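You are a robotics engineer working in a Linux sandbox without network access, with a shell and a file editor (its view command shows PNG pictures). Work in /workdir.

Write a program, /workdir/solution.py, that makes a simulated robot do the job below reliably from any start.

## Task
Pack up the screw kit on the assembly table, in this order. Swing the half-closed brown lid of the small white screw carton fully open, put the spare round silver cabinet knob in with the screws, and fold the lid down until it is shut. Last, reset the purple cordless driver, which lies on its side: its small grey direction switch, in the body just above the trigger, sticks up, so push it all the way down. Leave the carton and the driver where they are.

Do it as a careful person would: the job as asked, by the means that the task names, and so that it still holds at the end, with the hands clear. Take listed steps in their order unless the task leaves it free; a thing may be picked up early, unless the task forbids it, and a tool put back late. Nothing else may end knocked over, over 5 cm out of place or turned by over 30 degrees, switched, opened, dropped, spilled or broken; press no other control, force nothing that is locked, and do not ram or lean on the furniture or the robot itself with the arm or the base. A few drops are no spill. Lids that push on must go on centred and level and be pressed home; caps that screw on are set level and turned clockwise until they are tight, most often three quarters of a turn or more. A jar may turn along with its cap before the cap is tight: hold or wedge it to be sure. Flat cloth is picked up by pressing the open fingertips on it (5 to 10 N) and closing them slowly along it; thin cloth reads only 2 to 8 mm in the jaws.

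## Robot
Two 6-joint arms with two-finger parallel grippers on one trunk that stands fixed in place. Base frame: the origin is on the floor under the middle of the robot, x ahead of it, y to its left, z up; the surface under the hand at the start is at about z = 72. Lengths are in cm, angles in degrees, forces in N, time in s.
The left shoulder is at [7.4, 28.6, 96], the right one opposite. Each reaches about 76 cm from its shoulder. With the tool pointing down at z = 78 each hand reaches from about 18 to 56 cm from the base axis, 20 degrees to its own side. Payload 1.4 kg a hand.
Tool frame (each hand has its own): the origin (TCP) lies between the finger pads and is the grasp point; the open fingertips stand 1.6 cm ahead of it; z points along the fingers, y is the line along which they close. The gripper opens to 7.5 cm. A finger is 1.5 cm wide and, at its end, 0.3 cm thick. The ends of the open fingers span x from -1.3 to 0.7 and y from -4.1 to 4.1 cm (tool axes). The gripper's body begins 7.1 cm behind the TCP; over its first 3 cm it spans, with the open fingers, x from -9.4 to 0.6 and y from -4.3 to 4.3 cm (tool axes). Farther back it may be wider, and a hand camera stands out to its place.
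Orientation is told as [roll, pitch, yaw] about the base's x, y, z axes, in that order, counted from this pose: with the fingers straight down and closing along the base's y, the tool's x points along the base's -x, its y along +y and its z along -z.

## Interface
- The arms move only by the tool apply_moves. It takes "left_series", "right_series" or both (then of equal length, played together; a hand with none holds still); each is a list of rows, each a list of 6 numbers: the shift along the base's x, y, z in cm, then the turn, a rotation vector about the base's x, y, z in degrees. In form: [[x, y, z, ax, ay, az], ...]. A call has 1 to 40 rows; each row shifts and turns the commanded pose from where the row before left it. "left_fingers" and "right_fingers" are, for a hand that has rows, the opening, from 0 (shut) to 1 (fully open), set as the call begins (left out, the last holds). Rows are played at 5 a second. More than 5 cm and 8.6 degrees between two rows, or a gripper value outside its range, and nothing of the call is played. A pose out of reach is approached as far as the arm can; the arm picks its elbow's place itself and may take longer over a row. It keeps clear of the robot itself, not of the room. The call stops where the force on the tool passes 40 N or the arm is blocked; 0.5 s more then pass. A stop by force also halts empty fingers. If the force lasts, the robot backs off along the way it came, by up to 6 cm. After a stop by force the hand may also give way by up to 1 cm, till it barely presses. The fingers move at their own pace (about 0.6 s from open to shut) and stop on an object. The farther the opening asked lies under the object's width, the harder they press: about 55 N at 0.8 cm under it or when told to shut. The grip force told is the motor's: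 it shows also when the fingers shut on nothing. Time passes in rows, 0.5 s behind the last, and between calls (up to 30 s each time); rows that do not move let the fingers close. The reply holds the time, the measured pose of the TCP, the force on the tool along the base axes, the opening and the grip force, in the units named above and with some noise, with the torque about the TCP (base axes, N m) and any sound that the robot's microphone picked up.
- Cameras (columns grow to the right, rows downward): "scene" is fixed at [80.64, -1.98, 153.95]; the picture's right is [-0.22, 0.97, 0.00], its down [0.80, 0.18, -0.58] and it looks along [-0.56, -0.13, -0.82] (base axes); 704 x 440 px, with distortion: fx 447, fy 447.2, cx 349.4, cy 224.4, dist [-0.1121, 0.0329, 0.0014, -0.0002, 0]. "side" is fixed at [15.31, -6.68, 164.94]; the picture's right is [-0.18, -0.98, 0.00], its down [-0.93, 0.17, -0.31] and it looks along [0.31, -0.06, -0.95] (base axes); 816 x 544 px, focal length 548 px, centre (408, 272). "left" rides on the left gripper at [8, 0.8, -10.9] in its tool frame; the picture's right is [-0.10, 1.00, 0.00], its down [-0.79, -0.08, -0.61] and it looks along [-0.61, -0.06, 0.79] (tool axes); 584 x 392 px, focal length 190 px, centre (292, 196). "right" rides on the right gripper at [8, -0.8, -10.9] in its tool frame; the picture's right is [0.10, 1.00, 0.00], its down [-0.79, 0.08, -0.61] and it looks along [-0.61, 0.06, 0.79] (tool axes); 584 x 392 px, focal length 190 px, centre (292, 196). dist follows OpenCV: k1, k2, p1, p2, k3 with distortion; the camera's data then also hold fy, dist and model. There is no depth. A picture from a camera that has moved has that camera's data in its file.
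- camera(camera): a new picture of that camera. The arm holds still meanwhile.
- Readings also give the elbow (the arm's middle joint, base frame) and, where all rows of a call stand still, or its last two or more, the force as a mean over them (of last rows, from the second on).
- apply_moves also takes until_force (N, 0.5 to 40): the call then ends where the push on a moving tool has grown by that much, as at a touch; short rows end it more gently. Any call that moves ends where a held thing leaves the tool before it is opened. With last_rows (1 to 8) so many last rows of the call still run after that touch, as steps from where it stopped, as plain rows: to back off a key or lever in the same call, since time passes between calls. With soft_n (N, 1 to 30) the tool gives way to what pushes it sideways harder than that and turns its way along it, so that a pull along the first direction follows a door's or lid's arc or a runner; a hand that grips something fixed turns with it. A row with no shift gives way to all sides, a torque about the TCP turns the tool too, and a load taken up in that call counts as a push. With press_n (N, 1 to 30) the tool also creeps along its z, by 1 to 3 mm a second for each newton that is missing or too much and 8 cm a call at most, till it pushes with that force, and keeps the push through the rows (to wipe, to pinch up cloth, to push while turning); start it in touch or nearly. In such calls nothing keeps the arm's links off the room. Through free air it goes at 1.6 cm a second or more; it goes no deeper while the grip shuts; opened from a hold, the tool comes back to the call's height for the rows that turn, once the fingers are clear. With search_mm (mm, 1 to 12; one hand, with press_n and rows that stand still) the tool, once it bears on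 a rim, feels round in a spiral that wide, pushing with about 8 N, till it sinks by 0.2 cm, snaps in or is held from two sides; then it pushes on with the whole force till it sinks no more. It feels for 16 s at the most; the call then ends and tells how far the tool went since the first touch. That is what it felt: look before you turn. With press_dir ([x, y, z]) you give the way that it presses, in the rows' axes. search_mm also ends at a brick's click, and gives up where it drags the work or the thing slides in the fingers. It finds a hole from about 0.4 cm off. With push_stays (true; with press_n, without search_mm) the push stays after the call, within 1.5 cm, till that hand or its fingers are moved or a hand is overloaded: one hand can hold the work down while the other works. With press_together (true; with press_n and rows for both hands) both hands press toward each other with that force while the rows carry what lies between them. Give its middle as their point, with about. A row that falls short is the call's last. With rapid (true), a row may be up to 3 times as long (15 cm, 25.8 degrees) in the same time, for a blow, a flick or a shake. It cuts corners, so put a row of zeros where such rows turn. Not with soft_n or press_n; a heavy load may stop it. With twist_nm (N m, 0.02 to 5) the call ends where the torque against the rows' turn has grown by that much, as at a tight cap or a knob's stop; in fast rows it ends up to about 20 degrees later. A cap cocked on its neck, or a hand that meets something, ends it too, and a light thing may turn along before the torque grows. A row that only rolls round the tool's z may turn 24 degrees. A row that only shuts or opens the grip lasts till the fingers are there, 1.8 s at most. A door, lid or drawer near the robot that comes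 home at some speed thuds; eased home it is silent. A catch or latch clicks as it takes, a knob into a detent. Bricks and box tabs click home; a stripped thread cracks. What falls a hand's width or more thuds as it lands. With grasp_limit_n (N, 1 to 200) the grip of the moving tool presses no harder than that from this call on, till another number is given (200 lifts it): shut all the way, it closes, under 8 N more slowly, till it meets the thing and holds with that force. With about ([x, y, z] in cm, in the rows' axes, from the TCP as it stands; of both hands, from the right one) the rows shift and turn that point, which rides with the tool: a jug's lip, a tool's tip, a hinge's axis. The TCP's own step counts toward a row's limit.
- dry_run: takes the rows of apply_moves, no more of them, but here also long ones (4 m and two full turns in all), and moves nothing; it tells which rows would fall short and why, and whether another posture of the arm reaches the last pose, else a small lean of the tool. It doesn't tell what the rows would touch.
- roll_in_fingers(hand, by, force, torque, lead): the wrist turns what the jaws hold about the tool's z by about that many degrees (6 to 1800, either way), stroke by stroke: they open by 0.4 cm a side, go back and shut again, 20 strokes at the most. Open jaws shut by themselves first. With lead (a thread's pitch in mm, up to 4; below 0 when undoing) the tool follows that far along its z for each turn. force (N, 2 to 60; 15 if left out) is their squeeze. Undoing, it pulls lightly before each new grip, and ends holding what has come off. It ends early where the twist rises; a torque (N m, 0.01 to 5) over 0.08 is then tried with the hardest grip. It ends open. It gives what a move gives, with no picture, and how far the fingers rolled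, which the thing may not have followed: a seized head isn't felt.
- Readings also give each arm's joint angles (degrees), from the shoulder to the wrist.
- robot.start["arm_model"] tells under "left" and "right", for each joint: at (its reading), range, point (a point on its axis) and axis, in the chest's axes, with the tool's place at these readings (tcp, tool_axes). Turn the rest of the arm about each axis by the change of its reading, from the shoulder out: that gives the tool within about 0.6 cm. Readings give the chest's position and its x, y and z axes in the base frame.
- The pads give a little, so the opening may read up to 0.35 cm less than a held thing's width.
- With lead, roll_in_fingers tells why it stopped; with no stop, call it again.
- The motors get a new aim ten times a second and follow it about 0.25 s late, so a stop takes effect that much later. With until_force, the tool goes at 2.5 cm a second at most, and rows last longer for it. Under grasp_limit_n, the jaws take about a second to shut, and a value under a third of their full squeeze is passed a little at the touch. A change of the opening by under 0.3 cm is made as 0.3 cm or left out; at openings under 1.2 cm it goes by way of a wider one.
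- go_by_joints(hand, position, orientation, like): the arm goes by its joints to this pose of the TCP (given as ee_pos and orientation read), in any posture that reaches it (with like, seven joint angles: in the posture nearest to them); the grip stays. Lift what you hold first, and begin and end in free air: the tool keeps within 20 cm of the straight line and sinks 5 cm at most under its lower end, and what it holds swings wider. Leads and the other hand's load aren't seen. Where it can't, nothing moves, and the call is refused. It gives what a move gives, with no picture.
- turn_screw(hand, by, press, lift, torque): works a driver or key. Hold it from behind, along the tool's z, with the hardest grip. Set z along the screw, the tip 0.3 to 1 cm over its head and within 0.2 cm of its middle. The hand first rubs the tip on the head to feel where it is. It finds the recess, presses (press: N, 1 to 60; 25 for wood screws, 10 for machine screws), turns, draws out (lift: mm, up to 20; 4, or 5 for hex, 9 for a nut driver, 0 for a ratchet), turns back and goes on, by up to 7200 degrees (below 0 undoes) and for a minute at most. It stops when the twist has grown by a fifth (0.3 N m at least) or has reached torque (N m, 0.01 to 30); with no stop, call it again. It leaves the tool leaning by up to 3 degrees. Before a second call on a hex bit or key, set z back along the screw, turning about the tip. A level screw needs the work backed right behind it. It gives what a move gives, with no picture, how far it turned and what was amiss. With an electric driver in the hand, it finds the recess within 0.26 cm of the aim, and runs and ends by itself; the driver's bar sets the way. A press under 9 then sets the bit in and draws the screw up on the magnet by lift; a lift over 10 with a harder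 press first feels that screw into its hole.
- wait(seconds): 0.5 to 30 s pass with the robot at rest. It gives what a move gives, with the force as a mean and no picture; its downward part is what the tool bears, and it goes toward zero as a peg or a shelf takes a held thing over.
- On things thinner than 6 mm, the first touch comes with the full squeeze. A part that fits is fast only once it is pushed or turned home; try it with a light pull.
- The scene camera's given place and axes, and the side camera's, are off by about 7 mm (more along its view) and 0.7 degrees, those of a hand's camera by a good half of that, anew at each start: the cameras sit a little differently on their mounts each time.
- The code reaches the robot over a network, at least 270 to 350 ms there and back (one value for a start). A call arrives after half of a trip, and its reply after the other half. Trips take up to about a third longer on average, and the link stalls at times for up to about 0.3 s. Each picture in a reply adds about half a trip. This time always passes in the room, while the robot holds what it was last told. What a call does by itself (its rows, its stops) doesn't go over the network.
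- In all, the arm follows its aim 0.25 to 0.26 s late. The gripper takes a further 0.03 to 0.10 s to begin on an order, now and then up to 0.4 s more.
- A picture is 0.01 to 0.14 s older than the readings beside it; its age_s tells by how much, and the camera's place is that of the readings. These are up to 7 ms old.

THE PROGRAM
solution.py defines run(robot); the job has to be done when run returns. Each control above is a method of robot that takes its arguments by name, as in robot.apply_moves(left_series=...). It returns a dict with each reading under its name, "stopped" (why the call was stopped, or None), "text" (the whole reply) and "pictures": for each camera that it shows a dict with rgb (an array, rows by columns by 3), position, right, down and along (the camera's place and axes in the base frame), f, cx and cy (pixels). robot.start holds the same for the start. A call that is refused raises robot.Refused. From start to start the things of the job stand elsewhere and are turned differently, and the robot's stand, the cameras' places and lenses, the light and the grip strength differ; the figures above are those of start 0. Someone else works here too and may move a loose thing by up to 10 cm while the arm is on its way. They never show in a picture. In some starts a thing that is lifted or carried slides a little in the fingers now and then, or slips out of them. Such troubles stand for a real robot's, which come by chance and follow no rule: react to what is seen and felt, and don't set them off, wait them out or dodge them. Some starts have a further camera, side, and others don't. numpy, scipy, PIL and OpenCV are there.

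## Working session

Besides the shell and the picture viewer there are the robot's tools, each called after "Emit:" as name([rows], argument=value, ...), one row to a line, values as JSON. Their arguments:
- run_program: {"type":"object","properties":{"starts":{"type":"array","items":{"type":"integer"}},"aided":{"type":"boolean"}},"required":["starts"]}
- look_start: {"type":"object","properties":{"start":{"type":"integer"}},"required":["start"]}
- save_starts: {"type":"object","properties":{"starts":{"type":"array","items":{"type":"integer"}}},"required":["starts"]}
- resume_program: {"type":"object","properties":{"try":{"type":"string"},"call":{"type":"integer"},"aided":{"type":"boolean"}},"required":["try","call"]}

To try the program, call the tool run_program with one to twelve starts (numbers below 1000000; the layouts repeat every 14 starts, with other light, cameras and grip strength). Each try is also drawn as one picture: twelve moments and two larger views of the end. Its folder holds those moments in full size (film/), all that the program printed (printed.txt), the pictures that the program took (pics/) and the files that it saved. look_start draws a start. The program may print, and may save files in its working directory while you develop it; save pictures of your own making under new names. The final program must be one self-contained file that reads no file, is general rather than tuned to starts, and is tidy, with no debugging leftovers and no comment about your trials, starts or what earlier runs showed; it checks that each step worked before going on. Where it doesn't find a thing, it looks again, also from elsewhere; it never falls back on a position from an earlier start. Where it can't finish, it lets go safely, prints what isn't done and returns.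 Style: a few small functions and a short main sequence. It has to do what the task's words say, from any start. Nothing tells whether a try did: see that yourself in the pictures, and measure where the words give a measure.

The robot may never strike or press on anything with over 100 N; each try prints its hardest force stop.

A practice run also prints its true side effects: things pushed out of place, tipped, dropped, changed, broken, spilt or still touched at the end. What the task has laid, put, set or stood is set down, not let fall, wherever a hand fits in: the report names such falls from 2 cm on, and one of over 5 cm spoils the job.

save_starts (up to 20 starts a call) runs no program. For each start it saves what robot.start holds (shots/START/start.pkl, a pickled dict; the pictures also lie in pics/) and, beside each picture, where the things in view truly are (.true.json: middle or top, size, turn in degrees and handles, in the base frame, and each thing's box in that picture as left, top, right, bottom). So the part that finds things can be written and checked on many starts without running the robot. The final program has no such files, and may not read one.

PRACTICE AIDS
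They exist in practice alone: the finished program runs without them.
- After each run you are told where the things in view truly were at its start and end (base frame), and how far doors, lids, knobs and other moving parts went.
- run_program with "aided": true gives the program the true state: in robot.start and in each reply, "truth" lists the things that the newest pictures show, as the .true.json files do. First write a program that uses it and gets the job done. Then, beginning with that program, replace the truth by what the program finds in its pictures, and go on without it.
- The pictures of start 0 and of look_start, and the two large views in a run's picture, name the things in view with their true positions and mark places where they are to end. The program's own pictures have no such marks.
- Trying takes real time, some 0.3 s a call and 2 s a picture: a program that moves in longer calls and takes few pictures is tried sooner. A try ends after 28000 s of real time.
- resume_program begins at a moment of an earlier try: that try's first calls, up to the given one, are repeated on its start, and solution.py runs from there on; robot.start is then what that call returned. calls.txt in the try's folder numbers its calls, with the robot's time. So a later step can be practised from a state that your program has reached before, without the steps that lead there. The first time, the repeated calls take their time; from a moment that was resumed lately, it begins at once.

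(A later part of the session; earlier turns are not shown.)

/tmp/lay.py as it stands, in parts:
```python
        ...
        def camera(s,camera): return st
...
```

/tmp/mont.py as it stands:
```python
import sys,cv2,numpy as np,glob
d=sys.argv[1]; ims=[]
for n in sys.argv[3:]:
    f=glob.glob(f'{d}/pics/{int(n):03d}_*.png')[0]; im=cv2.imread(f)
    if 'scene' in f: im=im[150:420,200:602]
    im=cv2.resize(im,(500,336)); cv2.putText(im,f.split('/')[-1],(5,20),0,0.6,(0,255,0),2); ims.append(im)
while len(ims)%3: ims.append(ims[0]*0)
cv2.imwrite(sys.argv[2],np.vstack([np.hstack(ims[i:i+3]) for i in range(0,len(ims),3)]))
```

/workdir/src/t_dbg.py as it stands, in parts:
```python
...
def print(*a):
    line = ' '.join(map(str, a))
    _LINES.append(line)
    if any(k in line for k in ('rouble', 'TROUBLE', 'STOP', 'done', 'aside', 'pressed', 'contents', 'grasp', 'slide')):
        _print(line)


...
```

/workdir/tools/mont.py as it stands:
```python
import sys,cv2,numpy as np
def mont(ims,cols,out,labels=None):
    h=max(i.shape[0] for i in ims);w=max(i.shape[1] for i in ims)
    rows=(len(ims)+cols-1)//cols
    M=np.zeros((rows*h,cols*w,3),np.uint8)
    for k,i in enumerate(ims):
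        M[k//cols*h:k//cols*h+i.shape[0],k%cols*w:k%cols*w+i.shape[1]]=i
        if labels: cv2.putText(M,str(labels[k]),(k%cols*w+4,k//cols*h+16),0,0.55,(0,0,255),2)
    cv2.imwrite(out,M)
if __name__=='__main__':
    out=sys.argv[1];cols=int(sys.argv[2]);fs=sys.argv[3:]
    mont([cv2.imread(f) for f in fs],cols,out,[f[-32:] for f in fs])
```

Emit:
run_program(starts=[260,261,262,263,264,265,266])

```text
start 260: the program ran to its end; ended at 224 s after 83 calls; force stops 0; side effects: none; picture: runs/060_start260/film.png
truly, at the start (base frame, cm): carton lid middle [37.4, -3.4, 83.1], turned to 39.8 degrees (shut 0.0, open 170.0); cabinet knob middle [60.7, -2.7, 73.3], turned 149.0 degrees; open screw carton middle [37.7, -4.1, 75.7], turned 114.0 degrees; cordless driver direction switch middle [62.2, -16.0, 75.5], slid to 0.8 (shut 0.0, open 0.8); carcass screw middle [34.3, -7.1, 72.8], turned 121.0 degrees; carcass screw middle [36.2, -5.7, 72.8], turned 116.0 degrees; carcass screw middle [37.0, -2.9, 72.8], turned 112.0 degrees; carcass screw middle [40.0, -4.1, 72.8], turned 120.0 degrees; battery pack middle [59.0, -29.7, 75.7], turned -18.0 degrees; cordless driver middle [63.5, -19.2, 75.2], turned -18.0 degrees; cordless driver trigger middle [64.4, -18.3, 75.1], slid to -0.0 (shut 0.0, open 0.8)
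truly, at the end (base frame, cm): carton lid middle [37.2, -3.9, 79.6], turned to -0.0 degrees (shut 0.0, open 170.0); cabinet knob middle [37.2, -3.5, 74.1], turned 122.0 degrees; open screw carton middle [37.0, -3.5, 75.7], turned 112.0 degrees; cordless driver direction switch middle [62.2, -16.0, 74.7], slid to -0.0 (shut 0.0, open 0.8)
truly, parts that move: carton lid turns from 0 (shut) to 170 (open) degrees: 39.8 at the start, -0 to 170 on the way, -0 at the end; cordless driver direction switch slides from 0 (shut) to 8 (open) mm: 8 at the start, -0 to 8 on the way, -0 at the end; cordless driver trigger slides from 0 (shut) to 8 (open) mm: -0 at the start, -0 to -0 on the way, -0 at the end; battery release button turns from 0 (shut) to 10 (open) degrees: -0 at the start, -0 to -0 on the way, -0 at the end; cordless driver chuck turns from 0 (shut) to 360 (open) degrees: -0 at the start, -0 to -0 on the way, -0 at the end
All done.

start 261: the program ran to its end; ended at 428 s after 136 calls; force stops 0; side effects: none; picture: runs/060_start261/film.png
truly, at the start (base frame, cm): carton lid middle [55.8, 2.9, 83.1], turned to 39.8 degrees (shut 0.0, open 170.0); cabinet knob middle [66.5, 9.6, 73.3], turned 90.0 degrees; open screw carton middle [55.9, 2.1, 75.7], turned 95.0 degrees; cordless driver direction switch middle [62.2, -16.0, 75.5], slid to 0.8 (shut 0.0, open 0.8); carcass screw middle [51.7, 0.4, 72.8], turned 101.0 degrees; carcass screw middle [55.6, 3.4, 72.8], turned 93.0 degrees; carcass screw middle [58.1, 1.3, 72.8], turned 100.0 degrees; carcass screw middle [60.2, 3.4, 72.8], turned 102.0 degrees
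truly, at the end (base frame, cm): carton lid middle [57.0, -1.2, 79.6], turned to -0.0 degrees (shut 0.0, open 170.0); cabinet knob middle [60.8, -3.2, 73.7], turned -99.0 degrees; open screw carton middle [56.9, -0.7, 75.7], turned 99.0 degrees; cordless driver direction switch middle [62.2, -16.1, 74.7], slid to -0.0 (shut 0.0, open 0.8)
truly, parts that move: carton lid turns from 0 (shut) to 170 (open) degrees: 39.8 at the start, -0 to 170 on the way, -0 at the end; cordless driver direction switch slides from 0 (shut) to 8 (open) mm: 8 at the start, -0 to 8 on the way, -0 at the end; cordless driver trigger slides from 0 (shut) to 8 (open) mm: -0 at the start, -0 to -0 on the way, -0 at the end; cordless driver chuck turns from 0 (shut) to 360 (open) degrees: -0 at the start, -0 to -0 on the way, -0 at the end; battery release button turns from 0 (shut) to 10 (open) degrees: -0 at the start, -0 to -0 on the way, -0 at the end
Trouble: the knob is not in the fingers.
Trouble: the knob is not in the fingers.
All done.

start 262: the program ran to its end; ended at 234 s after 88 calls; force stops 0; side effects: none; picture: runs/060_start262/film.png
truly, at the start (base frame, cm): carton lid middle [42.3, -6.7, 83.1], turned to 39.8 degrees (shut 0.0, open 170.0); cabinet knob middle [59.6, 13.3, 73.3], turned -138.0 degrees; open screw carton middle [43.1, -6.9, 75.7], turned 168.0 degrees; cordless driver direction switch middle [62.2, -16.0, 75.5], slid to 0.8 (shut 0.0, open 0.8); carcass screw middle [43.2, -2.4, 72.8], turned 175.0 degrees; carcass screw middle [41.8, -6.8, 72.8], turned 166.0 degrees; carcass screw middle [43.5, -11.4, 72.8], turned 174.0 degrees; battery pack middle [59.0, -29.8, 75.7], turned -18.0 degrees; cordless driver middle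 [63.4, -19.2, 75.2], turned -18.0 degrees
truly, at the end (base frame, cm): carton lid middle [42.9, -6.7, 79.6], turned to -0.0 degrees (shut 0.0, open 170.0); cabinet knob middle [43.1, -8.2, 74.1], turned -115.0 degrees; open screw carton middle [42.4, -6.6, 75.7], turned 166.0 degrees; cordless driver direction switch middle [62.2, -16.1, 74.7], slid to -0.0 (shut 0.0, open 0.8)
truly, parts that move: carton lid turns from 0 (shut) to 170 (open) degrees: 39.8 at the start, -0 to 170 on the way, -0 at the end; cordless driver direction switch slides from 0 (shut) to 8 (open) mm: 8 at the start, -0 to 8 on the way, -0 at the end; cordless driver trigger slides from 0 (shut) to 8 (open) mm: -0 at the start, -0 to -0 on the way, -0 at the end; battery release button turns from 0 (shut) to 10 (open) degrees: -0 at the start, -0 to -0 on the way, -0 at the end; cordless driver chuck turns from 0 (shut) to 360 (open) degrees: -0 at the start, -0 to -0 on the way, -0 at the end
All done.

start 263: the program ran to its end; ended at 279 s after 87 calls; force stops 0; side effects: none; picture: runs/060_start263/film.png
truly, at the start (base frame, cm): carton lid middle [44.9, -11.9, 83.1], turned to 39.8 degrees (shut 0.0, open 170.0); cabinet knob middle [46.5, 8.3, 73.3], turned 146.0 degrees; open screw carton middle [44.1, -12.1, 75.7], turned 11.0 degrees; cordless driver direction switch middle [62.2, -16.0, 75.5], slid to 0.8 (shut 0.0, open 0.8); carcass screw middle [41.9, -8.2, 72.8], turned 18.0 degrees; carcass screw middle [45.9, -16.2, 72.8], turned 19.0 degrees; carcass screw middle [42.8, -10.3, 72.8], turned 13.0 degrees; carcass screw middle [45.4, -11.7, 72.8], turned 9.0 degrees; battery pack middle [59.0, -29.8, 75.7], turned -18.0 degrees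; cordless driver middle [63.4, -19.2, 75.2], turned -18.0 degrees; battery release button middle [64.5, -31.8, 75.7], turned to -0.0 degrees (shut 0.0, open 10.0); cordless driver trigger middle [64.4, -18.4, 75.1], slid to -0.0 (shut 0.0, open 0.8)
truly, at the end (base frame, cm): carton lid middle [43.1, -12.4, 79.6], turned to -0.0 degrees (shut 0.0, open 170.0); cabinet knob middle [45.7, -15.1, 73.7], turned -94.0 degrees; open screw carton middle [43.6, -12.3, 75.7], turned 13.0 degrees; cordless driver direction switch middle [62.2, -16.1, 74.7], slid to -0.0 (shut 0.0, open 0.8)
truly, parts that move: carton lid turns from 0 (shut) to 170 (open) degrees: 39.8 at the start, -0 to 170 on the way, -0 at the end; cordless driver direction switch slides from 0 (shut) to 8 (open) mm: 8 at the start, -0 to 8 on the way, -0 at the end; battery release button turns from 0 (shut) to 10 (open) degrees: -0 at the start, -0 to -0 on the way, -0 at the end; cordless driver trigger slides from 0 (shut) to 8 (open) mm: -0 at the start, -0 to -0 on the way, -0 at the end; cordless driver chuck turns from 0 (shut) to 360 (open) degrees: -0 at the start, -0 to -0 on the way, -0 at the end
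All done.

start 264: the program ran to its end; ended at 224 s after 81 calls; force stops 0; side effects: none; picture: runs/060_start264/film.png
truly, at the start (base frame, cm): carton lid middle [38.0, 5.3, 83.1], turned to 39.8 degrees (shut 0.0, open 170.0); cabinet knob middle [59.6, 10.5, 73.3], turned 102.0 degrees; open screw carton middle [37.5, 5.9, 75.7], turned -47.0 degrees; cordless driver direction switch middle [62.2, -16.0, 75.5], slid to 0.8 (shut 0.0, open 0.8); carcass screw middle [38.4, 7.9, 72.8], turned -45.0 degrees; carcass screw middle [39.7, 9.8, 72.8], turned -41.0 degrees; carcass screw middle [35.3, 5.2, 72.8], turned -41.0 degrees; carcass screw middle [38.5, 5.1, 72.8], turned -49.0 degrees; carcass screw middle [34.9, 2.3, 72.8], turned -40.0 degrees; battery pack middle [59.0, -29.7, 75.7], turned -18.0 degrees; cordless driver middle [63.5, -19.2, 75.2], turned -18.0 degrees; cordless driver trigger middle [64.4, -18.3, 75.1], slid to -0.0 (shut 0.0, open 0.8)
truly, at the end (base frame, cm): carton lid middle [36.8, 6.2, 79.6], turned to -0.0 degrees (shut 0.0, open 170.0); cabinet knob middle [35.5, 7.8, 74.0], turned -53.0 degrees; open screw carton middle [37.1, 5.8, 75.7], turned -47.0 degrees; cordless driver direction switch middle [62.2, -16.0, 74.7], slid to -0.0 (shut 0.0, open 0.8)
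truly, parts that move: carton lid turns from 0 (shut) to 170 (open) degrees: 39.8 at the start, -0 to 170 on the way, -0 at the end; cordless driver direction switch slides from 0 (shut) to 8 (open) mm: 8 at the start, -0 to 8 on the way, -0 at the end; cordless driver trigger slides from 0 (shut) to 8 (open) mm: -0 at the start, -0 to -0 on the way, -0 at the end; cordless driver chuck turns from 0 (shut) to 360 (open) degrees: -0 at the start, -0 to -0 on the way, -0 at the end; battery release button turns from 0 (shut) to 10 (open) degrees: -0 at the start, -0 to -0 on the way, -0 at the end
All done.

start 265: the program ran to its end; ended at 210 s after 81 calls; force stops 0; side effects: none; picture: runs/060_start265/film.png
truly, at the start (base frame, cm): carton lid middle [35.6, 1.6, 83.1], turned to 39.8 degrees (shut 0.0, open 170.0); cabinet knob middle [58.8, 6.2, 73.3], turned -127.0 degrees; open screw carton middle [35.1, 1.0, 75.7], turned 53.0 degrees; cordless driver direction switch middle [62.2, -21.0, 75.5], slid to 0.8 (shut 0.0, open 0.8); carcass screw middle [30.9, 2.5, 72.8], turned 59.0 degrees; carcass screw middle [32.9, 1.6, 72.8], turned 55.0 degrees; carcass screw middle [35.8, 2.2, 72.8], turned 51.0 degrees; carcass screw middle [36.2, -1.0, 72.8], turned 59.0 degrees; carcass screw middle [39.1, -0.9, 72.8], turned 60.0 degrees; cordless driver middle [63.4, -24.2, 75.2], turned -18.0 degrees; cordless driver trigger middle [64.4, -23.4, 75.1], slid to -0.0 (shut 0.0, open 0.8); battery pack middle [59.0, -34.8, 75.7], turned -18.0 degrees
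truly, at the end (base frame, cm): carton lid middle [34.6, 0.4, 79.6], turned to -0.0 degrees (shut 0.0, open 170.0); cabinet knob middle [34.3, 0.1, 74.0], turned -141.0 degrees; open screw carton middle [34.9, 0.8, 75.7], turned 54.0 degrees; cordless driver direction switch middle [62.2, -21.1, 74.7], slid to -0.0 (shut 0.0, open 0.8)
truly, parts that move: carton lid turns from 0 (shut) to 170 (open) degrees: 39.8 at the start, -0 to 170 on the way, -0 at the end; cordless driver direction switch slides from 0 (shut) to 8 (open) mm: 8 at the start, -0 to 8 on the way, -0 at the end; cordless driver trigger slides from 0 (shut) to 8 (open) mm: -0 at the start, -0 to -0 on the way, -0 at the end; cordless driver chuck turns from 0 (shut) to 360 (open) degrees: -0 at the start, -0 to -0 on the way, -0 at the end; battery release button turns from 0 (shut) to 10 (open) degrees: -0 at the start, -0 to -0 on the way, -0 at the end
All done.

start 266: the program ran to its end; ended at 204 s after 81 calls; force stops 0; side effects: none; picture: runs/060_start266/film.png
truly, at the start (base frame, cm): carton lid middle [37.1, -11.3, 83.1], turned to 39.8 degrees (shut 0.0, open 170.0); cabinet knob middle [54.2, -2.0, 73.3], turned 173.0 degrees; open screw carton middle [37.0, -10.5, 75.7], turned -84.0 degrees; cordless driver direction switch middle [62.2, -16.0, 75.5], slid to 0.8 (shut 0.0, open 0.8); carcass screw middle [32.7, -11.9, 72.8], turned -77.0 degrees; carcass screw middle [37.3, -11.8, 72.8], turned -86.0 degrees; carcass screw middle [34.8, -9.8, 72.8], turned -78.0 degrees; carcass screw middle [39.0, -9.4, 72.8], turned -82.0 degrees; carcass screw middle [41.1, -8.7, 72.8], turned -78.0 degrees; battery pack middle [59.0, -29.8, 75.7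], turned -18.0 degrees; cordless driver middle [63.4, -19.2, 75.2], turned -18.0 degrees; cordless driver trigger middle [64.4, -18.4, 75.1], slid to -0.0 (shut 0.0, open 0.8)
truly, at the end (base frame, cm): carton lid middle [37.1, -9.7, 79.6], turned to -0.0 degrees (shut 0.0, open 170.0); cabinet knob middle [39.3, -10.6, 74.6], turned 135.0 degrees; open screw carton middle [37.1, -10.2, 75.7], turned -86.0 degrees; cordless driver direction switch middle [62.2, -16.1, 74.7], slid to -0.0 (shut 0.0, open 0.8)
truly, parts that move: carton lid turns from 0 (shut) to 170 (open) degrees: 39.8 at the start, -0 to 170 on the way, -0 at the end; cordless driver direction switch slides from 0 (shut) to 8 (open) mm: 8 at the start, -0 to 8 on the way, -0 at the end; cordless driver trigger slides from 0 (shut) to 8 (open) mm: -0 at the start, -0 to -0 on the way, -0 at the end; cordless driver chuck turns from 0 (shut) to 360 (open) degrees: -0 at the start, -0 to -0 on the way, -0 at the end; battery release button turns from 0 (shut) to 10 (open) degrees: -0 at the start, -0 to -0 on the way, -0 at the end
All done.
```

Emit:
run_program(starts=[267,268,269,270,271,272,273])

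```text
start 267: the program ran to its end; ended at 225 s after 82 calls; force stops 0; side effects: none; picture: runs/061_start267/film.png
truly, at the start (base frame, cm): carton lid middle [51.9, 4.5, 83.1], turned to 39.8 degrees (shut 0.0, open 170.0); cabinet knob middle [69.2, -0.9, 73.3], turned -121.0 degrees; open screw carton middle [51.8, 3.7, 75.7], turned 80.0 degrees; cordless driver direction switch middle [67.2, -16.0, 75.5], slid to 0.8 (shut 0.0, open 0.8); carcass screw middle [47.4, 3.1, 72.8], turned 87.0 degrees; carcass screw middle [49.6, 3.2, 72.8], turned 82.0 degrees; carcass screw middle [51.8, 5.0, 72.8], turned 78.0 degrees; carcass screw middle [53.7, 2.4, 72.8], turned 86.0 degrees; battery pack middle [64.0, -29.8, 75.7], turned -18.0 degrees
truly, at the end (base frame, cm): carton lid middle [51.6, 3.2, 79.6], turned to -0.0 degrees (shut 0.0, open 170.0); cabinet knob middle [52.4, 1.3, 73.7], turned -103.0 degrees; open screw carton middle [51.7, 3.6, 75.7], turned 81.0 degrees; cordless driver direction switch middle [67.9, -15.8, 74.7], slid to -0.0 (shut 0.0, open 0.8)
truly, parts that move: carton lid turns from 0 (shut) to 170 (open) degrees: 39.8 at the start, -0 to 170 on the way, -0 at the end; cordless driver direction switch slides from 0 (shut) to 8 (open) mm: 8 at the start, -0 to 8 on the way, -0 at the end; cordless driver trigger slides from 0 (shut) to 8 (open) mm: -0 at the start, -0 to -0 on the way, -0 at the end; cordless driver chuck turns from 0 (shut) to 360 (open) degrees: -0 at the start, -0 to -0 on the way, 0 at the end; battery release button turns from 0 (shut) to 10 (open) degrees: -0 at the start, -0 to -0 on the way, -0 at the end
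All done.

start 268: the program ran to its end; ended at 210 s after 78 calls; force stops 0; side effects: none; picture: runs/061_start268/film.png
truly, at the start (base frame, cm): carton lid middle [39.0, 1.0, 83.1], turned to 39.8 degrees (shut 0.0, open 170.0); cabinet knob middle [60.0, 14.6, 73.3], turned 123.0 degrees; open screw carton middle [38.8, 1.8, 75.7], turned -76.0 degrees; cordless driver direction switch middle [62.2, -16.0, 75.5], slid to 0.8 (shut 0.0, open 0.8); carcass screw middle [36.5, 2.2, 72.8], turned -71.0 degrees; carcass screw middle [40.6, 3.1, 72.8], turned -74.0 degrees; carcass screw middle [39.3, 0.5, 72.8], turned -78.0 degrees; carcass screw middle [42.6, 4.1, 72.8], turned -70.0 degrees
truly, at the end (base frame, cm): carton lid middle [38.8, 2.9, 79.6], turned to -0.0 degrees (shut 0.0, open 170.0); cabinet knob middle [37.9, 2.3, 74.1], turned -179.0 degrees; open screw carton middle [38.9, 2.5, 75.7], turned -78.0 degrees; cordless driver direction switch middle [62.2, -16.1, 74.7], slid to -0.0 (shut 0.0, open 0.8)
truly, parts that move: carton lid turns from 0 (shut) to 170 (open) degrees: 39.8 at the start, -0 to 170 on the way, -0 at the end; cordless driver direction switch slides from 0 (shut) to 8 (open) mm: 8 at the start, -0 to 8 on the way, -0 at the end; cordless driver trigger slides from 0 (shut) to 8 (open) mm: -0 at the start, -0 to -0 on the way, -0 at the end; battery release button turns from 0 (shut) to 10 (open) degrees: -0 at the start, -0 to -0 on the way, -0 at the end; cordless driver chuck turns from 0 (shut) to 360 (open) degrees: -0 at the start, -0 to -0 on the way, -0 at the end
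All done.

start 269: the program ran to its end; ended at 249 s after 86 calls; force stops 0; side effects: none; picture: runs/061_start269/film.png
truly, at the start (base frame, cm): carton lid middle [43.0, -12.1, 83.1], turned to 39.8 degrees (shut 0.0, open 170.0); cabinet knob middle [60.2, 17.1, 73.3], turned -13.0 degrees; open screw carton middle [42.9, -12.9, 75.7], turned 83.0 degrees; cordless driver direction switch middle [62.2, -16.0, 75.5], slid to 0.8 (shut 0.0, open 0.8); carcass screw middle [38.5, -13.7, 72.8], turned 89.0 degrees; carcass screw middle [40.8, -13.5, 72.8], turned 85.0 degrees; carcass screw middle [42.9, -11.5, 72.8], turned 81.0 degrees; carcass screw middle [44.9, -14.1, 72.8], turned 88.0 degrees; battery pack middle [59.0, -29.7, 75.7], turned -18.0 degrees; cordless driver middle [63.5, -19.2, 75.2], turned -18.0 degrees; cordless driver trigger middle [64.4, -18.3, 75.1], slid to -0.0 (shut 0.0, open 0.8)
truly, at the end (base frame, cm): carton lid middle [43.1, -13.1, 79.6], turned to -0.0 degrees (shut 0.0, open 170.0); cabinet knob middle [44.2, -15.4, 73.7], turned -149.0 degrees; open screw carton middle [43.1, -12.6, 75.7], turned 88.0 degrees; cordless driver direction switch middle [62.2, -16.0, 74.7], slid to -0.0 (shut 0.0, open 0.8)
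truly, parts that move: carton lid turns from 0 (shut) to 170 (open) degrees: 39.8 at the start, -0 to 170 on the way, -0 at the end; cordless driver direction switch slides from 0 (shut) to 8 (open) mm: 8 at the start, -0 to 8 on the way, -0 at the end; cordless driver trigger slides from 0 (shut) to 8 (open) mm: -0 at the start, -0 to -0 on the way, -0 at the end; battery release button turns from 0 (shut) to 10 (open) degrees: -0 at the start, -0 to -0 on the way, -0 at the end; cordless driver chuck turns from 0 (shut) to 360 (open) degrees: -0 at the start, -0 to -0 on the way, -0 at the end
All done.

start 270: the program ran to its end; ended at 288 s after 107 calls; force stops 0; side effects: none; picture: runs/061_start270/film.png
truly, at the start (base frame, cm): carton lid middle [40.6, 1.4, 83.1], turned to 39.8 degrees (shut 0.0, open 170.0); cabinet knob middle [48.4, 13.1, 73.3], turned -68.0 degrees; open screw carton middle [40.2, 0.7, 75.7], turned 61.0 degrees; cordless driver direction switch middle [62.2, -16.0, 75.5], slid to 0.8 (shut 0.0, open 0.8); carcass screw middle [35.8, 1.6, 72.8], turned 68.0 degrees; carcass screw middle [38.0, 1.0, 72.8], turned 63.0 degrees; carcass screw middle [40.7, 2.0, 72.8], turned 59.0 degrees; carcass screw middle [41.6, -1.1, 72.8], turned 67.0 degrees; carcass screw middle [44.5, -0.6, 72.8], turned 68.0 degrees; battery pack middle [59.0, -29.7, 75.7], turned -18.0 degrees; cordless driver middle [63.5, -19.2, 75.2], turned -18.0 degrees; cordless driver trigger middle [64.4, -18.3, 75.1], slid to -0.0 (shut 0.0, open 0.8)
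truly, at the end (base frame, cm): carton lid middle [39.8, 0.1, 79.6], turned to -0.0 degrees (shut 0.0, open 170.0); cabinet knob middle [40.9, 0.1, 74.1], turned -87.0 degrees; open screw carton middle [40.0, 0.5, 75.7], turned 61.0 degrees; cordless driver direction switch middle [62.2, -16.0, 74.7], slid to -0.0 (shut 0.0, open 0.8)
truly, parts that move: carton lid turns from 0 (shut) to 170 (open) degrees: 39.8 at the start, -0 to 170 on the way, -0 at the end; cordless driver direction switch slides from 0 (shut) to 8 (open) mm: 8 at the start, -0 to 8 on the way, -0 at the end; cordless driver trigger slides from 0 (shut) to 8 (open) mm: -0 at the start, -0 to -0 on the way, -0 at the end; cordless driver chuck turns from 0 (shut) to 360 (open) degrees: -0 at the start, -0 to -0 on the way, -0 at the end; battery release button turns from 0 (shut) to 10 (open) degrees: -0 at the start, -0 to -0 on the way, -0 at the end
Trouble: the knob is not in the fingers.
All done.

start 271: the program ran to its end; ended at 252 s after 83 calls; force stops 0; side effects: none; picture: runs/061_start271/film.png
truly, at the start (base frame, cm): carton lid middle [45.6, -9.6, 83.1], turned to 39.8 degrees (shut 0.0, open 170.0); cabinet knob middle [57.6, 3.2, 73.3], turned -168.0 degrees; open screw carton middle [45.5, -10.4, 75.7], turned 84.0 degrees; cordless driver direction switch middle [62.2, -16.0, 75.5], slid to 0.8 (shut 0.0, open 0.8); carcass screw middle [41.1, -11.3, 72.8], turned 90.0 degrees; carcass screw middle [43.4, -11.0, 72.8], turned 86.0 degrees; carcass screw middle [45.5, -9.1, 72.8], turned 82.0 degrees; battery pack middle [59.0, -29.8, 75.7], turned -18.0 degrees; cordless driver middle [63.4, -19.2, 75.2], turned -18.0 degrees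; cordless driver trigger middle [64.4, -18.4, 75.1], slid to -0.0 (shut 0.0, open 0.8); battery release button middle [64.5, -31.8, 75.7], turned to -0.0 degrees (shut 0.0, open 10.0)
truly, at the end (base frame, cm): carton lid middle [45.5, -11.2, 79.6], turned to -0.0 degrees (shut 0.0, open 170.0); cabinet knob middle [47.0, -14.1, 74.1], turned 76.0 degrees; open screw carton middle [45.5, -10.7, 75.7], turned 85.0 degrees; cordless driver direction switch middle [62.2, -16.1, 74.7], slid to -0.0 (shut 0.0, open 0.8)
truly, parts that move: carton lid turns from 0 (shut) to 170 (open) degrees: 39.8 at the start, -0 to 170 on the way, -0 at the end; cordless driver direction switch slides from 0 (shut) to 8 (open) mm: 8 at the start, -0 to 8 on the way, -0 at the end; cordless driver trigger slides from 0 (shut) to 8 (open) mm: -0 at the start, -0 to -0 on the way, -0 at the end; battery release button turns from 0 (shut) to 10 (open) degrees: -0 at the start, -0 to -0 on the way, -0 at the end; cordless driver chuck turns from 0 (shut) to 360 (open) degrees: -0 at the start, -0 to -0 on the way, -0 at the end
All done.

start 272: the program ran to its end; ended at 238 s after 85 calls; force stops 0; side effects: none; picture: runs/061_start272/film.png
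truly, at the start (base frame, cm): carton lid middle [41.9, 11.8, 83.1], turned to 39.8 degrees (shut 0.0, open 170.0); cabinet knob middle [63.7, -2.5, 73.3], turned -17.0 degrees; open screw carton middle [41.6, 12.5, 75.7], turned -65.0 degrees; cordless driver direction switch middle [62.2, -16.0, 75.5], slid to 0.8 (shut 0.0, open 0.8); carcass screw middle [38.0, 9.8, 72.8], turned -57.0 degrees; carcass screw middle [39.3, 12.5, 72.8], turned -59.0 degrees; carcass screw middle [42.3, 11.4, 72.8], turned -67.0 degrees; carcass screw middle [43.1, 14.2, 72.8], turned -63.0 degrees; carcass screw middle [44.9, 15.5, 72.8], turned -58.0 degrees
truly, at the end (base frame, cm): carton lid middle [41.8, 13.1, 79.6], turned to -0.0 degrees (shut 0.0, open 170.0); cabinet knob middle [40.3, 14.3, 74.0], turned -39.0 degrees; open screw carton middle [42.0, 12.7, 75.7], turned -68.0 degrees; cordless driver direction switch middle [62.1, -16.1, 74.7], slid to -0.0 (shut 0.0, open 0.8)
truly, parts that move: carton lid turns from 0 (shut) to 170 (open) degrees: 39.8 at the start, -0 to 170 on the way, -0 at the end; cordless driver direction switch slides from 0 (shut) to 8 (open) mm: 8 at the start, -0 to 8 on the way, -0 at the end; cordless driver trigger slides from 0 (shut) to 8 (open) mm: -0 at the start, -0 to -0 on the way, -0 at the end; cordless driver chuck turns from 0 (shut) to 360 (open) degrees: -0 at the start, -0 to -0 on the way, -0 at the end; battery release button turns from 0 (shut) to 10 (open) degrees: -0 at the start, -0 to -0 on the way, -0 at the end
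All done.

start 273: the program ran to its end; ended at 249 s after 86 calls; force stops 0; side effects: none; picture: runs/061_start273/film.png
truly, at the start (base frame, cm): carton lid middle [42.7, -10.4, 83.1], turned to 39.8 degrees (shut 0.0, open 170.0); cabinet knob middle [55.2, -8.5, 73.3], turned 69.0 degrees; open screw carton middle [43.1, -9.7, 75.7], turned -119.0 degrees; cordless driver direction switch middle [62.2, -21.0, 75.5], slid to 0.8 (shut 0.0, open 0.8); carcass screw middle [42.6, -11.0, 72.8], turned -121.0 degrees; carcass screw middle [38.8, -8.4, 72.8], turned -112.0 degrees; carcass screw middle [41.7, -7.8, 72.8], turned -113.0 degrees; battery pack middle [59.0, -34.8, 75.7], turned -18.0 degrees; cordless driver middle [63.4, -24.2, 75.2], turned -18.0 degrees; cordless driver trigger middle [64.4, -23.4, 75.1], slid to -0.0 (shut 0.0, open 0.8); battery release button middle [64.5, -36.8, 75.7], turned to -0.0 degrees (shut 0.0, open 10.0)
truly, at the end (base frame, cm): carton lid middle [43.5, -9.6, 79.6], turned to -0.0 degrees (shut 0.0, open 170.0); cabinet knob middle [43.8, -12.0, 73.7], turned -6.0 degrees; open screw carton middle [43.2, -10.0, 75.7], turned -124.0 degrees; cordless driver direction switch middle [62.2, -21.1, 74.7], slid to -0.0 (shut 0.0, open 0.8)
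truly, parts that move: carton lid turns from 0 (shut) to 170 (open) degrees: 39.8 at the start, -0 to 170 on the way, -0 at the end; cordless driver direction switch slides from 0 (shut) to 8 (open) mm: 8 at the start, -0 to 8 on the way, -0 at the end; cordless driver trigger slides from 0 (shut) to 8 (open) mm: -0 at the start, -0 to -0 on the way, -0 at the end; battery release button turns from 0 (shut) to 10 (open) degrees: -0 at the start, -0 to -0 on the way, -0 at the end; cordless driver chuck turns from 0 (shut) to 360 (open) degrees: -0 at the start, -0 to -0 on the way, -0 at the end
All done.
```

View /workdir/runs/060_start261/film.png

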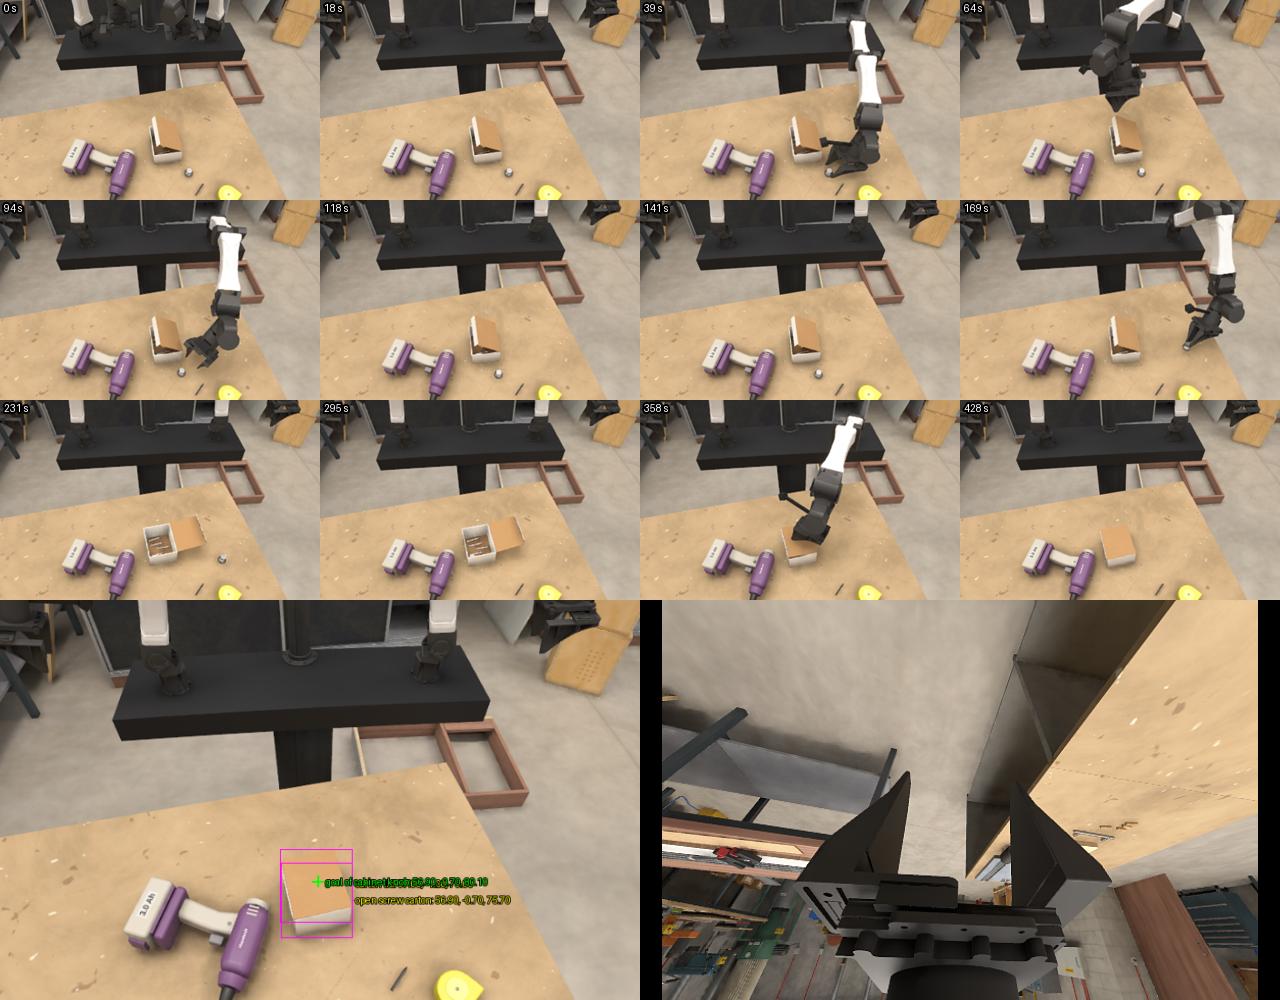

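```bash
cd /workdir/runs/060_start261 && ls pics | grep png | tr '\n' ' '; awk '{printf "%s:%s%s ", $1, $2, ($4=="camera"?"C":"")}' calls.txt; echo; cd ../061_start270 && ls pics | grep png | tr '\n' ' '; awk '{printf "%s:%s%s ", $1, $2, ($4=="camera"?"C":"")}' calls.txt
```

```text
000_left.png 000_right.png 000_scene.png 000_side.png 005_scene.png 006_scene.png 009_left.png 012_left.png 023_scene.png 026_left.png 029_scene.png 032_left.png 034_left.png 037_left.png 050_scene.png 053_left.png 056_scene.png 059_left.png 061_left.png 075_left.png 079_right.png 092_right.png 096_left.png 105_left.png 116_left.png 121_right.png 131_right.png 135_left.png 147_left.png 151_right.png 153_right.png 167_right.png 1:5.9 2:11.2 3:11.5C 4:17.7C 5:26.3 6:26.7C 7:33.0 8:33.4C 9:35.7 10:37.4 11:39.0 12:40.3 13:43.5 14:45.3 15:54.3 16:54.6C 17:64.4 18:64.8C 19:77.6 20:77.9C 21:87.6 22:88.0C 23:91.0 24:91.3C 25:94.1 26:94.5C 27:96.9 28:98.4 29:99.6 30:101.2 31:102.5 32:103.8 33:107.0 34:108.7 35:117.8 36:118.2C 37:127.5 38:127.9C 39:140.2 40:140.6C 41:150.7 42:151.0C 43:153.8 44:154.1C 45:156.2 46:157.5 47:159.2 48:160.4 49:163.4 50:165.7 51:169.1 52:171.2 53:173.0 54:175.1 55:177.3 56:177.7C 57:186.0 58:194.4 59:194.8C 60:198.6 61:200.1 62:201.3 63:207.0 64:208.5 65:210.9 66:212.6 67:214.2 68:216.0 69:218.7 70:219.0C 71:230.7 72:238.3 73:238.7C 74:241.4 75:243.1 76:245.9 77:248.2 78:258.3 79:264.0 80:264.3C 81:267.5 82:269.7 83:271.8 84:273.4 85:275.5 86:278.7 87:280.4 88:281.8 89:285.0 90:285.3C 91:295.4 92:296.7 93:305.2 94:305.6C 95:309.4 96:310.6 97:312.5 98:316.1 99:320.0 100:322.0 101:323.8 102:328.6 103:328.9C 104:338.7 105:346.2 106:346.5C 107:350.6 108:352.3 109:358.2 110:359.7 111:361.9 112:363.6 113:365.2 114:366.9 115:368.8 116:371.8 117:372.1C 118:381.3 119:388.7 120:389.0C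 121:392.2 122:392.5C 123:397.3 124:399.1 125:400.8 126:402.2 127:403.6 128:405.1 129:406.3 130:411.1 131:413.0 132:414.8 133:416.4 134:418.5 135:418.8C 136:427.8 
000_left.png 000_right.png 000_scene.png 000_side.png 005_scene.png 006_scene.png 009_left.png 012_left.png 026_left.png 029_left.png 043_left.png 046_left.png 058_scene.png 061_left.png 064_left.png 066_left.png 076_left.png 087_left.png 090_left.png 101_left.png 103_left.png 115_left.png 119_right.png 121_right.png 136_right.png 1:5.3 2:10.6 3:11.0C 4:13.5C 5:23.2 6:23.6C 7:28.8 8:29.2C 9:31.8 10:33.5 11:36.3 12:38.6 13:40.8 14:42.8 15:44.7 16:47.6 17:49.9 18:51.4 19:51.7C 20:58.0 21:58.4C 22:62.0 23:63.7 24:69.4 25:70.5 26:72.7 27:74.4 28:75.9 29:77.8 30:80.7 31:81.0C 32:91.0 33:91.4C 34:94.3 35:95.5 36:96.8 37:98.5 38:99.8 39:102.7 40:104.4 41:111.0 42:111.3C 43:120.2 44:120.6C 45:130.8 46:131.1C 47:137.1 48:137.4C 49:139.9 50:141.2 51:142.5 52:144.2 53:147.0 54:149.3 55:154.2 56:154.6C 57:156.9 58:159.2 59:161.3 60:162.8 61:164.9 62:168.2 63:169.7 64:172.8 65:173.2C 66:179.4 67:179.7C 68:182.9 69:184.3 70:185.8 71:189.7 72:193.6 73:196.5 74:198.6 75:202.9 76:203.3C 77:208.1 78:208.5C 79:212.6 80:214.2 81:220.3 82:222.1 83:224.2 84:225.8 85:227.6 86:229.5 87:232.1 88:232.5C 89:240.3 90:247.7 91:248.1C 92:251.2 93:251.6C 94:256.2 95:258.2 96:259.7 97:261.6 98:263.0 99:264.5 100:265.8 101:270.7 102:272.6 103:274.4 104:276.1 105:278.2 106:278.5C 107:287.5 
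```

```bash
cd /workdir && cat > solution.py <<'EOF'
def run(robot):
    s = robot.start
    print(s['t'], s['left_ee_pos'], s['left_orientation'], 'gap', s['left_finger_gap'], 'grip', s['left_grasp_force'], 'F', s['left_ft_force'], s['left_joint angles'])
    for cam in ('left', 'scene'):
        r = robot.camera(camera=cam)
    print([(t['name'], t['centre'], t.get('tilt')) for t in r.get('truth', []) if t['name'] in ('cabinet knob', 'open screw carton')])
EOF
python3 /tmp/mont.py /workdir/runs/060_start261 /tmp/m1.png 12 23 32 34 37 50 59 61 75
```

```text
(no output)
```

Emit:
resume_program(try="060_start261", call=12, aided=true)

```text
start 261: the program ran to its end; ended at 41 s after 2 calls; force stops 0; side effects: none; picture: runs/062_start261/film.png
truly, at the start (base frame, cm): carton lid middle [55.8, 2.9, 83.1], turned to 39.8 degrees (shut 0.0, open 170.0); cabinet knob middle [66.5, 9.6, 73.3], turned 90.0 degrees; open screw carton middle [55.9, 2.1, 75.7], turned 95.0 degrees; cordless driver direction switch middle [62.2, -16.0, 75.5], slid to 0.8 (shut 0.0, open 0.8); carcass screw middle [51.7, 0.4, 72.8], turned 101.0 degrees; carcass screw middle [55.6, 3.4, 72.8], turned 93.0 degrees; carcass screw middle [58.1, 1.3, 72.8], turned 100.0 degrees; carcass screw middle [60.2, 3.4, 72.8], turned 102.0 degrees
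truly, at the end (base frame, cm): carton lid middle [55.8, 2.9, 83.1], turned to 39.8 degrees (shut 0.0, open 170.0); cabinet knob middle [66.5, 9.6, 73.3], turned 90.0 degrees; open screw carton middle [55.9, 2.1, 75.7], turned 95.0 degrees; cordless driver direction switch middle [62.2, -16.0, 75.5], slid to 0.8 (shut 0.0, open 0.8); driver bit middle [72.5, 12.5, 72.3], turned 138.0 degrees; carcass screw middle [60.2, 3.4, 72.8], turned 102.0 degrees; carcass screw middle [58.1, 1.3, 72.8], turned 100.0 degrees; carcass screw middle [55.6, 3.4, 72.8], turned 93.0 degrees; tape measure middle [75.9, 21.1, 73.7], turned 130.0 degrees; carcass screw middle [51.7, 0.4, 72.8], turned 101.0 degrees; cordless driver middle [63.4, -19.2, 75.2], turned -18.0 degrees; cordless driver chuck middle [74.5, -16.5, 74.9], turned to -0.0 degrees (shut 0.0, open 360.0); cordless driver trigger middle [64.4, -18.4, 75.1], slid to -0.0 (shut 0.0, open 0.8); battery pack middle [59.0, -29.8, 75.7], turned -18.0 degrees; battery release button middle [64.5, -31.8, 75.7], turned to -0.0 degrees (shut 0.0, open 10.0)
truly, parts that move: carton lid turns from 0 (shut) to 170 (open) degrees: 39.8 at the start, 39.8 to 39.8 on the way, 39.8 at the end; cordless driver direction switch slides from 0 (shut) to 8 (open) mm: 8 at the start, 8 to 8 on the way, 8 at the end; cordless driver trigger slides from 0 (shut) to 8 (open) mm: -0 at the start, -0 to -0 on the way, -0 at the end; cordless driver chuck turns from 0 (shut) to 360 (open) degrees: -0 at the start, -0 to -0 on the way, -0 at the end; battery release button turns from 0 (shut) to 10 (open) degrees: -0 at the start, -0 to -0 on the way, -0 at the end
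40.3 [66.58, 9.46, 75.34] [-16.9, 25.5, 94.3] gap 5.22 grip 0.1 F [9.6, 1.8, 2.9] [10.4, 82.0, 0.0, 33.5, 40.5, 71.1, 112.7]
[('cabinet knob', [66.5, 9.6, 73.3], 0), ('open screw carton', [55.9, 2.1, 75.7], 0)]
```

Emit:
resume_program(try="060_start261", call=13, aided=true)

```text
start 261: the program ran to its end; ended at 45 s after 2 calls; force stops 0; side effects: none; picture: runs/063_start261/film.png
truly, at the start (base frame, cm): carton lid middle [55.8, 2.9, 83.1], turned to 39.8 degrees (shut 0.0, open 170.0); cabinet knob middle [66.5, 9.6, 73.3], turned 90.0 degrees; open screw carton middle [55.9, 2.1, 75.7], turned 95.0 degrees; cordless driver direction switch middle [62.2, -16.0, 75.5], slid to 0.8 (shut 0.0, open 0.8); carcass screw middle [51.7, 0.4, 72.8], turned 101.0 degrees; carcass screw middle [55.6, 3.4, 72.8], turned 93.0 degrees; carcass screw middle [58.1, 1.3, 72.8], turned 100.0 degrees; carcass screw middle [60.2, 3.4, 72.8], turned 102.0 degrees
truly, at the end (base frame, cm): carton lid middle [55.8, 2.9, 83.1], turned to 39.8 degrees (shut 0.0, open 170.0); cabinet knob middle [66.2, 7.1, 73.3], turned 114.0 degrees; open screw carton middle [55.9, 2.1, 75.7], turned 95.0 degrees; cordless driver direction switch middle [62.2, -16.0, 75.5], slid to 0.8 (shut 0.0, open 0.8); driver bit middle [72.5, 12.5, 72.3], turned 138.0 degrees; carcass screw middle [60.2, 3.4, 72.8], turned 102.0 degrees; carcass screw middle [58.1, 1.3, 72.8], turned 100.0 degrees; carcass screw middle [55.6, 3.4, 72.8], turned 93.0 degrees; tape measure middle [75.9, 21.1, 73.7], turned 130.0 degrees; carcass screw middle [51.7, 0.4, 72.8], turned 101.0 degrees; cordless driver middle [63.4, -19.2, 75.2], turned -18.0 degrees; cordless driver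 chuck middle [74.5, -16.5, 74.9], turned to -0.0 degrees (shut 0.0, open 360.0); cordless driver trigger middle [64.4, -18.4, 75.1], slid to -0.0 (shut 0.0, open 0.8); battery pack middle [59.0, -29.8, 75.7], turned -18.0 degrees; battery release button middle [64.5, -31.8, 75.7], turned to -0.0 degrees (shut 0.0, open 10.0)
truly, parts that move: carton lid turns from 0 (shut) to 170 (open) degrees: 39.8 at the start, 39.8 to 39.8 on the way, 39.8 at the end; cordless driver direction switch slides from 0 (shut) to 8 (open) mm: 8 at the start, 8 to 8 on the way, 8 at the end; cordless driver chuck turns from 0 (shut) to 360 (open) degrees: -0 at the start, -0 to -0 on the way, -0 at the end; cordless driver trigger slides from 0 (shut) to 8 (open) mm: -0 at the start, -0 to -0 on the way, -0 at the end; battery release button turns from 0 (shut) to 10 (open) degrees: -0 at the start, -0 to -0 on the way, -0 at the end
43.5 [66.25, 8.96, 74.89] [-17.2, 24.8, 93.9] gap 0.0 grip 40.7 F [-9.1, 2.9, 2.9] [11.1, 81.3, 0.0, 35.7, 38.9, 71.9, 112.7]
[('cabinet knob', [66.2, 7.1, 73.3], 0), ('open screw carton', [55.9, 2.1, 75.7], 0)]
```

Emit:
resume_program(try="060_start261", call=32, aided=true)

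```text
start 261: the program ran to its end; ended at 105 s after 2 calls; force stops 0; side effects: screw carton is still touched; picture: runs/064_start261/film.png
truly, at the start (base frame, cm): carton lid middle [55.8, 2.9, 83.1], turned to 39.8 degrees (shut 0.0, open 170.0); cabinet knob middle [66.5, 9.6, 73.3], turned 90.0 degrees; open screw carton middle [55.9, 2.1, 75.7], turned 95.0 degrees; cordless driver direction switch middle [62.2, -16.0, 75.5], slid to 0.8 (shut 0.0, open 0.8); carcass screw middle [51.7, 0.4, 72.8], turned 101.0 degrees; carcass screw middle [55.6, 3.4, 72.8], turned 93.0 degrees; carcass screw middle [58.1, 1.3, 72.8], turned 100.0 degrees; carcass screw middle [60.2, 3.4, 72.8], turned 102.0 degrees
truly, at the end (base frame, cm): carton lid middle [55.8, 2.5, 83.1], turned to 39.6 degrees (shut 0.0, open 170.0); cabinet knob middle [66.2, 7.1, 73.3], turned 114.0 degrees; open screw carton middle [55.9, 1.7, 75.7], turned 92.0 degrees; cordless driver direction switch middle [62.2, -16.0, 75.5], slid to 0.8 (shut 0.0, open 0.8); driver bit middle [72.5, 12.5, 72.3], turned 138.0 degrees; carcass screw middle [58.0, 0.9, 72.8], turned 98.0 degrees; carcass screw middle [51.7, 0.2, 72.8], turned 99.0 degrees; tape measure middle [75.9, 21.1, 73.7], turned 130.0 degrees; cordless driver middle [63.4, -19.2, 75.2], turned -18.0 degrees; cordless driver chuck middle [74.5, -16.5, 74.9], turned to -0.0 degrees (shut 0.0, open 360.0); cordless driver trigger middle [64.4, -18.4, 75.1], slid to -0.0 (shut 0.0, open 0.8); battery pack middle [59.0, -29.8, 75.7], turned -18.0 degrees; battery release button middle [64.5, -31.8, 75.7], turned to -0.0 degrees (shut 0.0, open 10.0)
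truly, parts that move: carton lid turns from 0 (shut) to 170 (open) degrees: 39.8 at the start, 39.6 to 39.8 on the way, 39.6 at the end; cordless driver direction switch slides from 0 (shut) to 8 (open) mm: 8 at the start, 8 to 8 on the way, 8 at the end; cordless driver chuck turns from 0 (shut) to 360 (open) degrees: -0 at the start, -0 to -0 on the way, -0 at the end; cordless driver trigger slides from 0 (shut) to 8 (open) mm: -0 at the start, -0 to -0 on the way, -0 at the end; battery release button turns from 0 (shut) to 10 (open) degrees: -0 at the start, -0 to -0 on the way, -0 at the end
103.8 [65.97, 7.03, 75.83] [-5.6, -47.8, -48.6] gap 5.11 grip 0.1 F [2.8, 0.3, -1.4] [15.2, 77.2, 0.0, 40.3, 22.5, 60.9, -25.0]
[('cabinet knob', [66.2, 7.1, 73.3], 0), ('open screw carton', [55.9, 1.7, 75.7], 0)]
```

Emit:
resume_program(try="060_start261", call=33, aided=true)

```text
start 261: the program ran to its end; ended at 108 s after 2 calls; force stops 0; side effects: none; picture: runs/065_start261/film.png
truly, at the start (base frame, cm): carton lid middle [55.8, 2.9, 83.1], turned to 39.8 degrees (shut 0.0, open 170.0); cabinet knob middle [66.5, 9.6, 73.3], turned 90.0 degrees; open screw carton middle [55.9, 2.1, 75.7], turned 95.0 degrees; cordless driver direction switch middle [62.2, -16.0, 75.5], slid to 0.8 (shut 0.0, open 0.8); carcass screw middle [51.7, 0.4, 72.8], turned 101.0 degrees; carcass screw middle [55.6, 3.4, 72.8], turned 93.0 degrees; carcass screw middle [58.1, 1.3, 72.8], turned 100.0 degrees; carcass screw middle [60.2, 3.4, 72.8], turned 102.0 degrees
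truly, at the end (base frame, cm): carton lid middle [55.8, 2.5, 83.1], turned to 39.7 degrees (shut 0.0, open 170.0); cabinet knob middle [66.8, 5.9, 73.3], turned 112.0 degrees; open screw carton middle [55.9, 1.7, 75.7], turned 92.0 degrees; cordless driver direction switch middle [62.2, -16.0, 75.5], slid to 0.8 (shut 0.0, open 0.8); driver bit middle [72.5, 12.5, 72.3], turned 138.0 degrees; carcass screw middle [58.0, 0.9, 72.8], turned 98.0 degrees; carcass screw middle [51.7, 0.2, 72.8], turned 99.0 degrees; tape measure middle [75.9, 21.1, 73.7], turned 130.0 degrees; cordless driver middle [63.4, -19.2, 75.2], turned -18.0 degrees; cordless driver chuck middle [74.5, -16.5, 74.9], turned to -0.0 degrees (shut 0.0, open 360.0); cordless driver trigger middle [64.4, -18.4, 75.1], slid to -0.0 (shut 0.0, open 0.8); battery pack middle [59.0, -29.8, 75.7], turned -18.0 degrees; battery release button middle [64.5, -31.8, 75.7], turned to -0.0 degrees (shut 0.0, open 10.0)
truly, parts that move: carton lid turns from 0 (shut) to 170 (open) degrees: 39.8 at the start, 39.7 to 39.8 on the way, 39.7 at the end; cordless driver direction switch slides from 0 (shut) to 8 (open) mm: 8 at the start, 8 to 8 on the way, 8 at the end; cordless driver chuck turns from 0 (shut) to 360 (open) degrees: -0 at the start, -0 to -0 on the way, -0 at the end; cordless driver trigger slides from 0 (shut) to 8 (open) mm: -0 at the start, -0 to -0 on the way, -0 at the end; battery release button turns from 0 (shut) to 10 (open) degrees: -0 at the start, -0 to -0 on the way, -0 at the end
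107.0 [65.7, 7.1, 75.56] [-6.1, -47.3, -48.2] gap 0.0 grip 34.7 F [-5.3, 2.1, -0.8] [15.2, 77.0, 0.0, 40.9, 22.6, 60.9, -25.1]
[('cabinet knob', [66.8, 5.9, 73.3], 0), ('open screw carton', [55.9, 1.7, 75.7], 0)]
```

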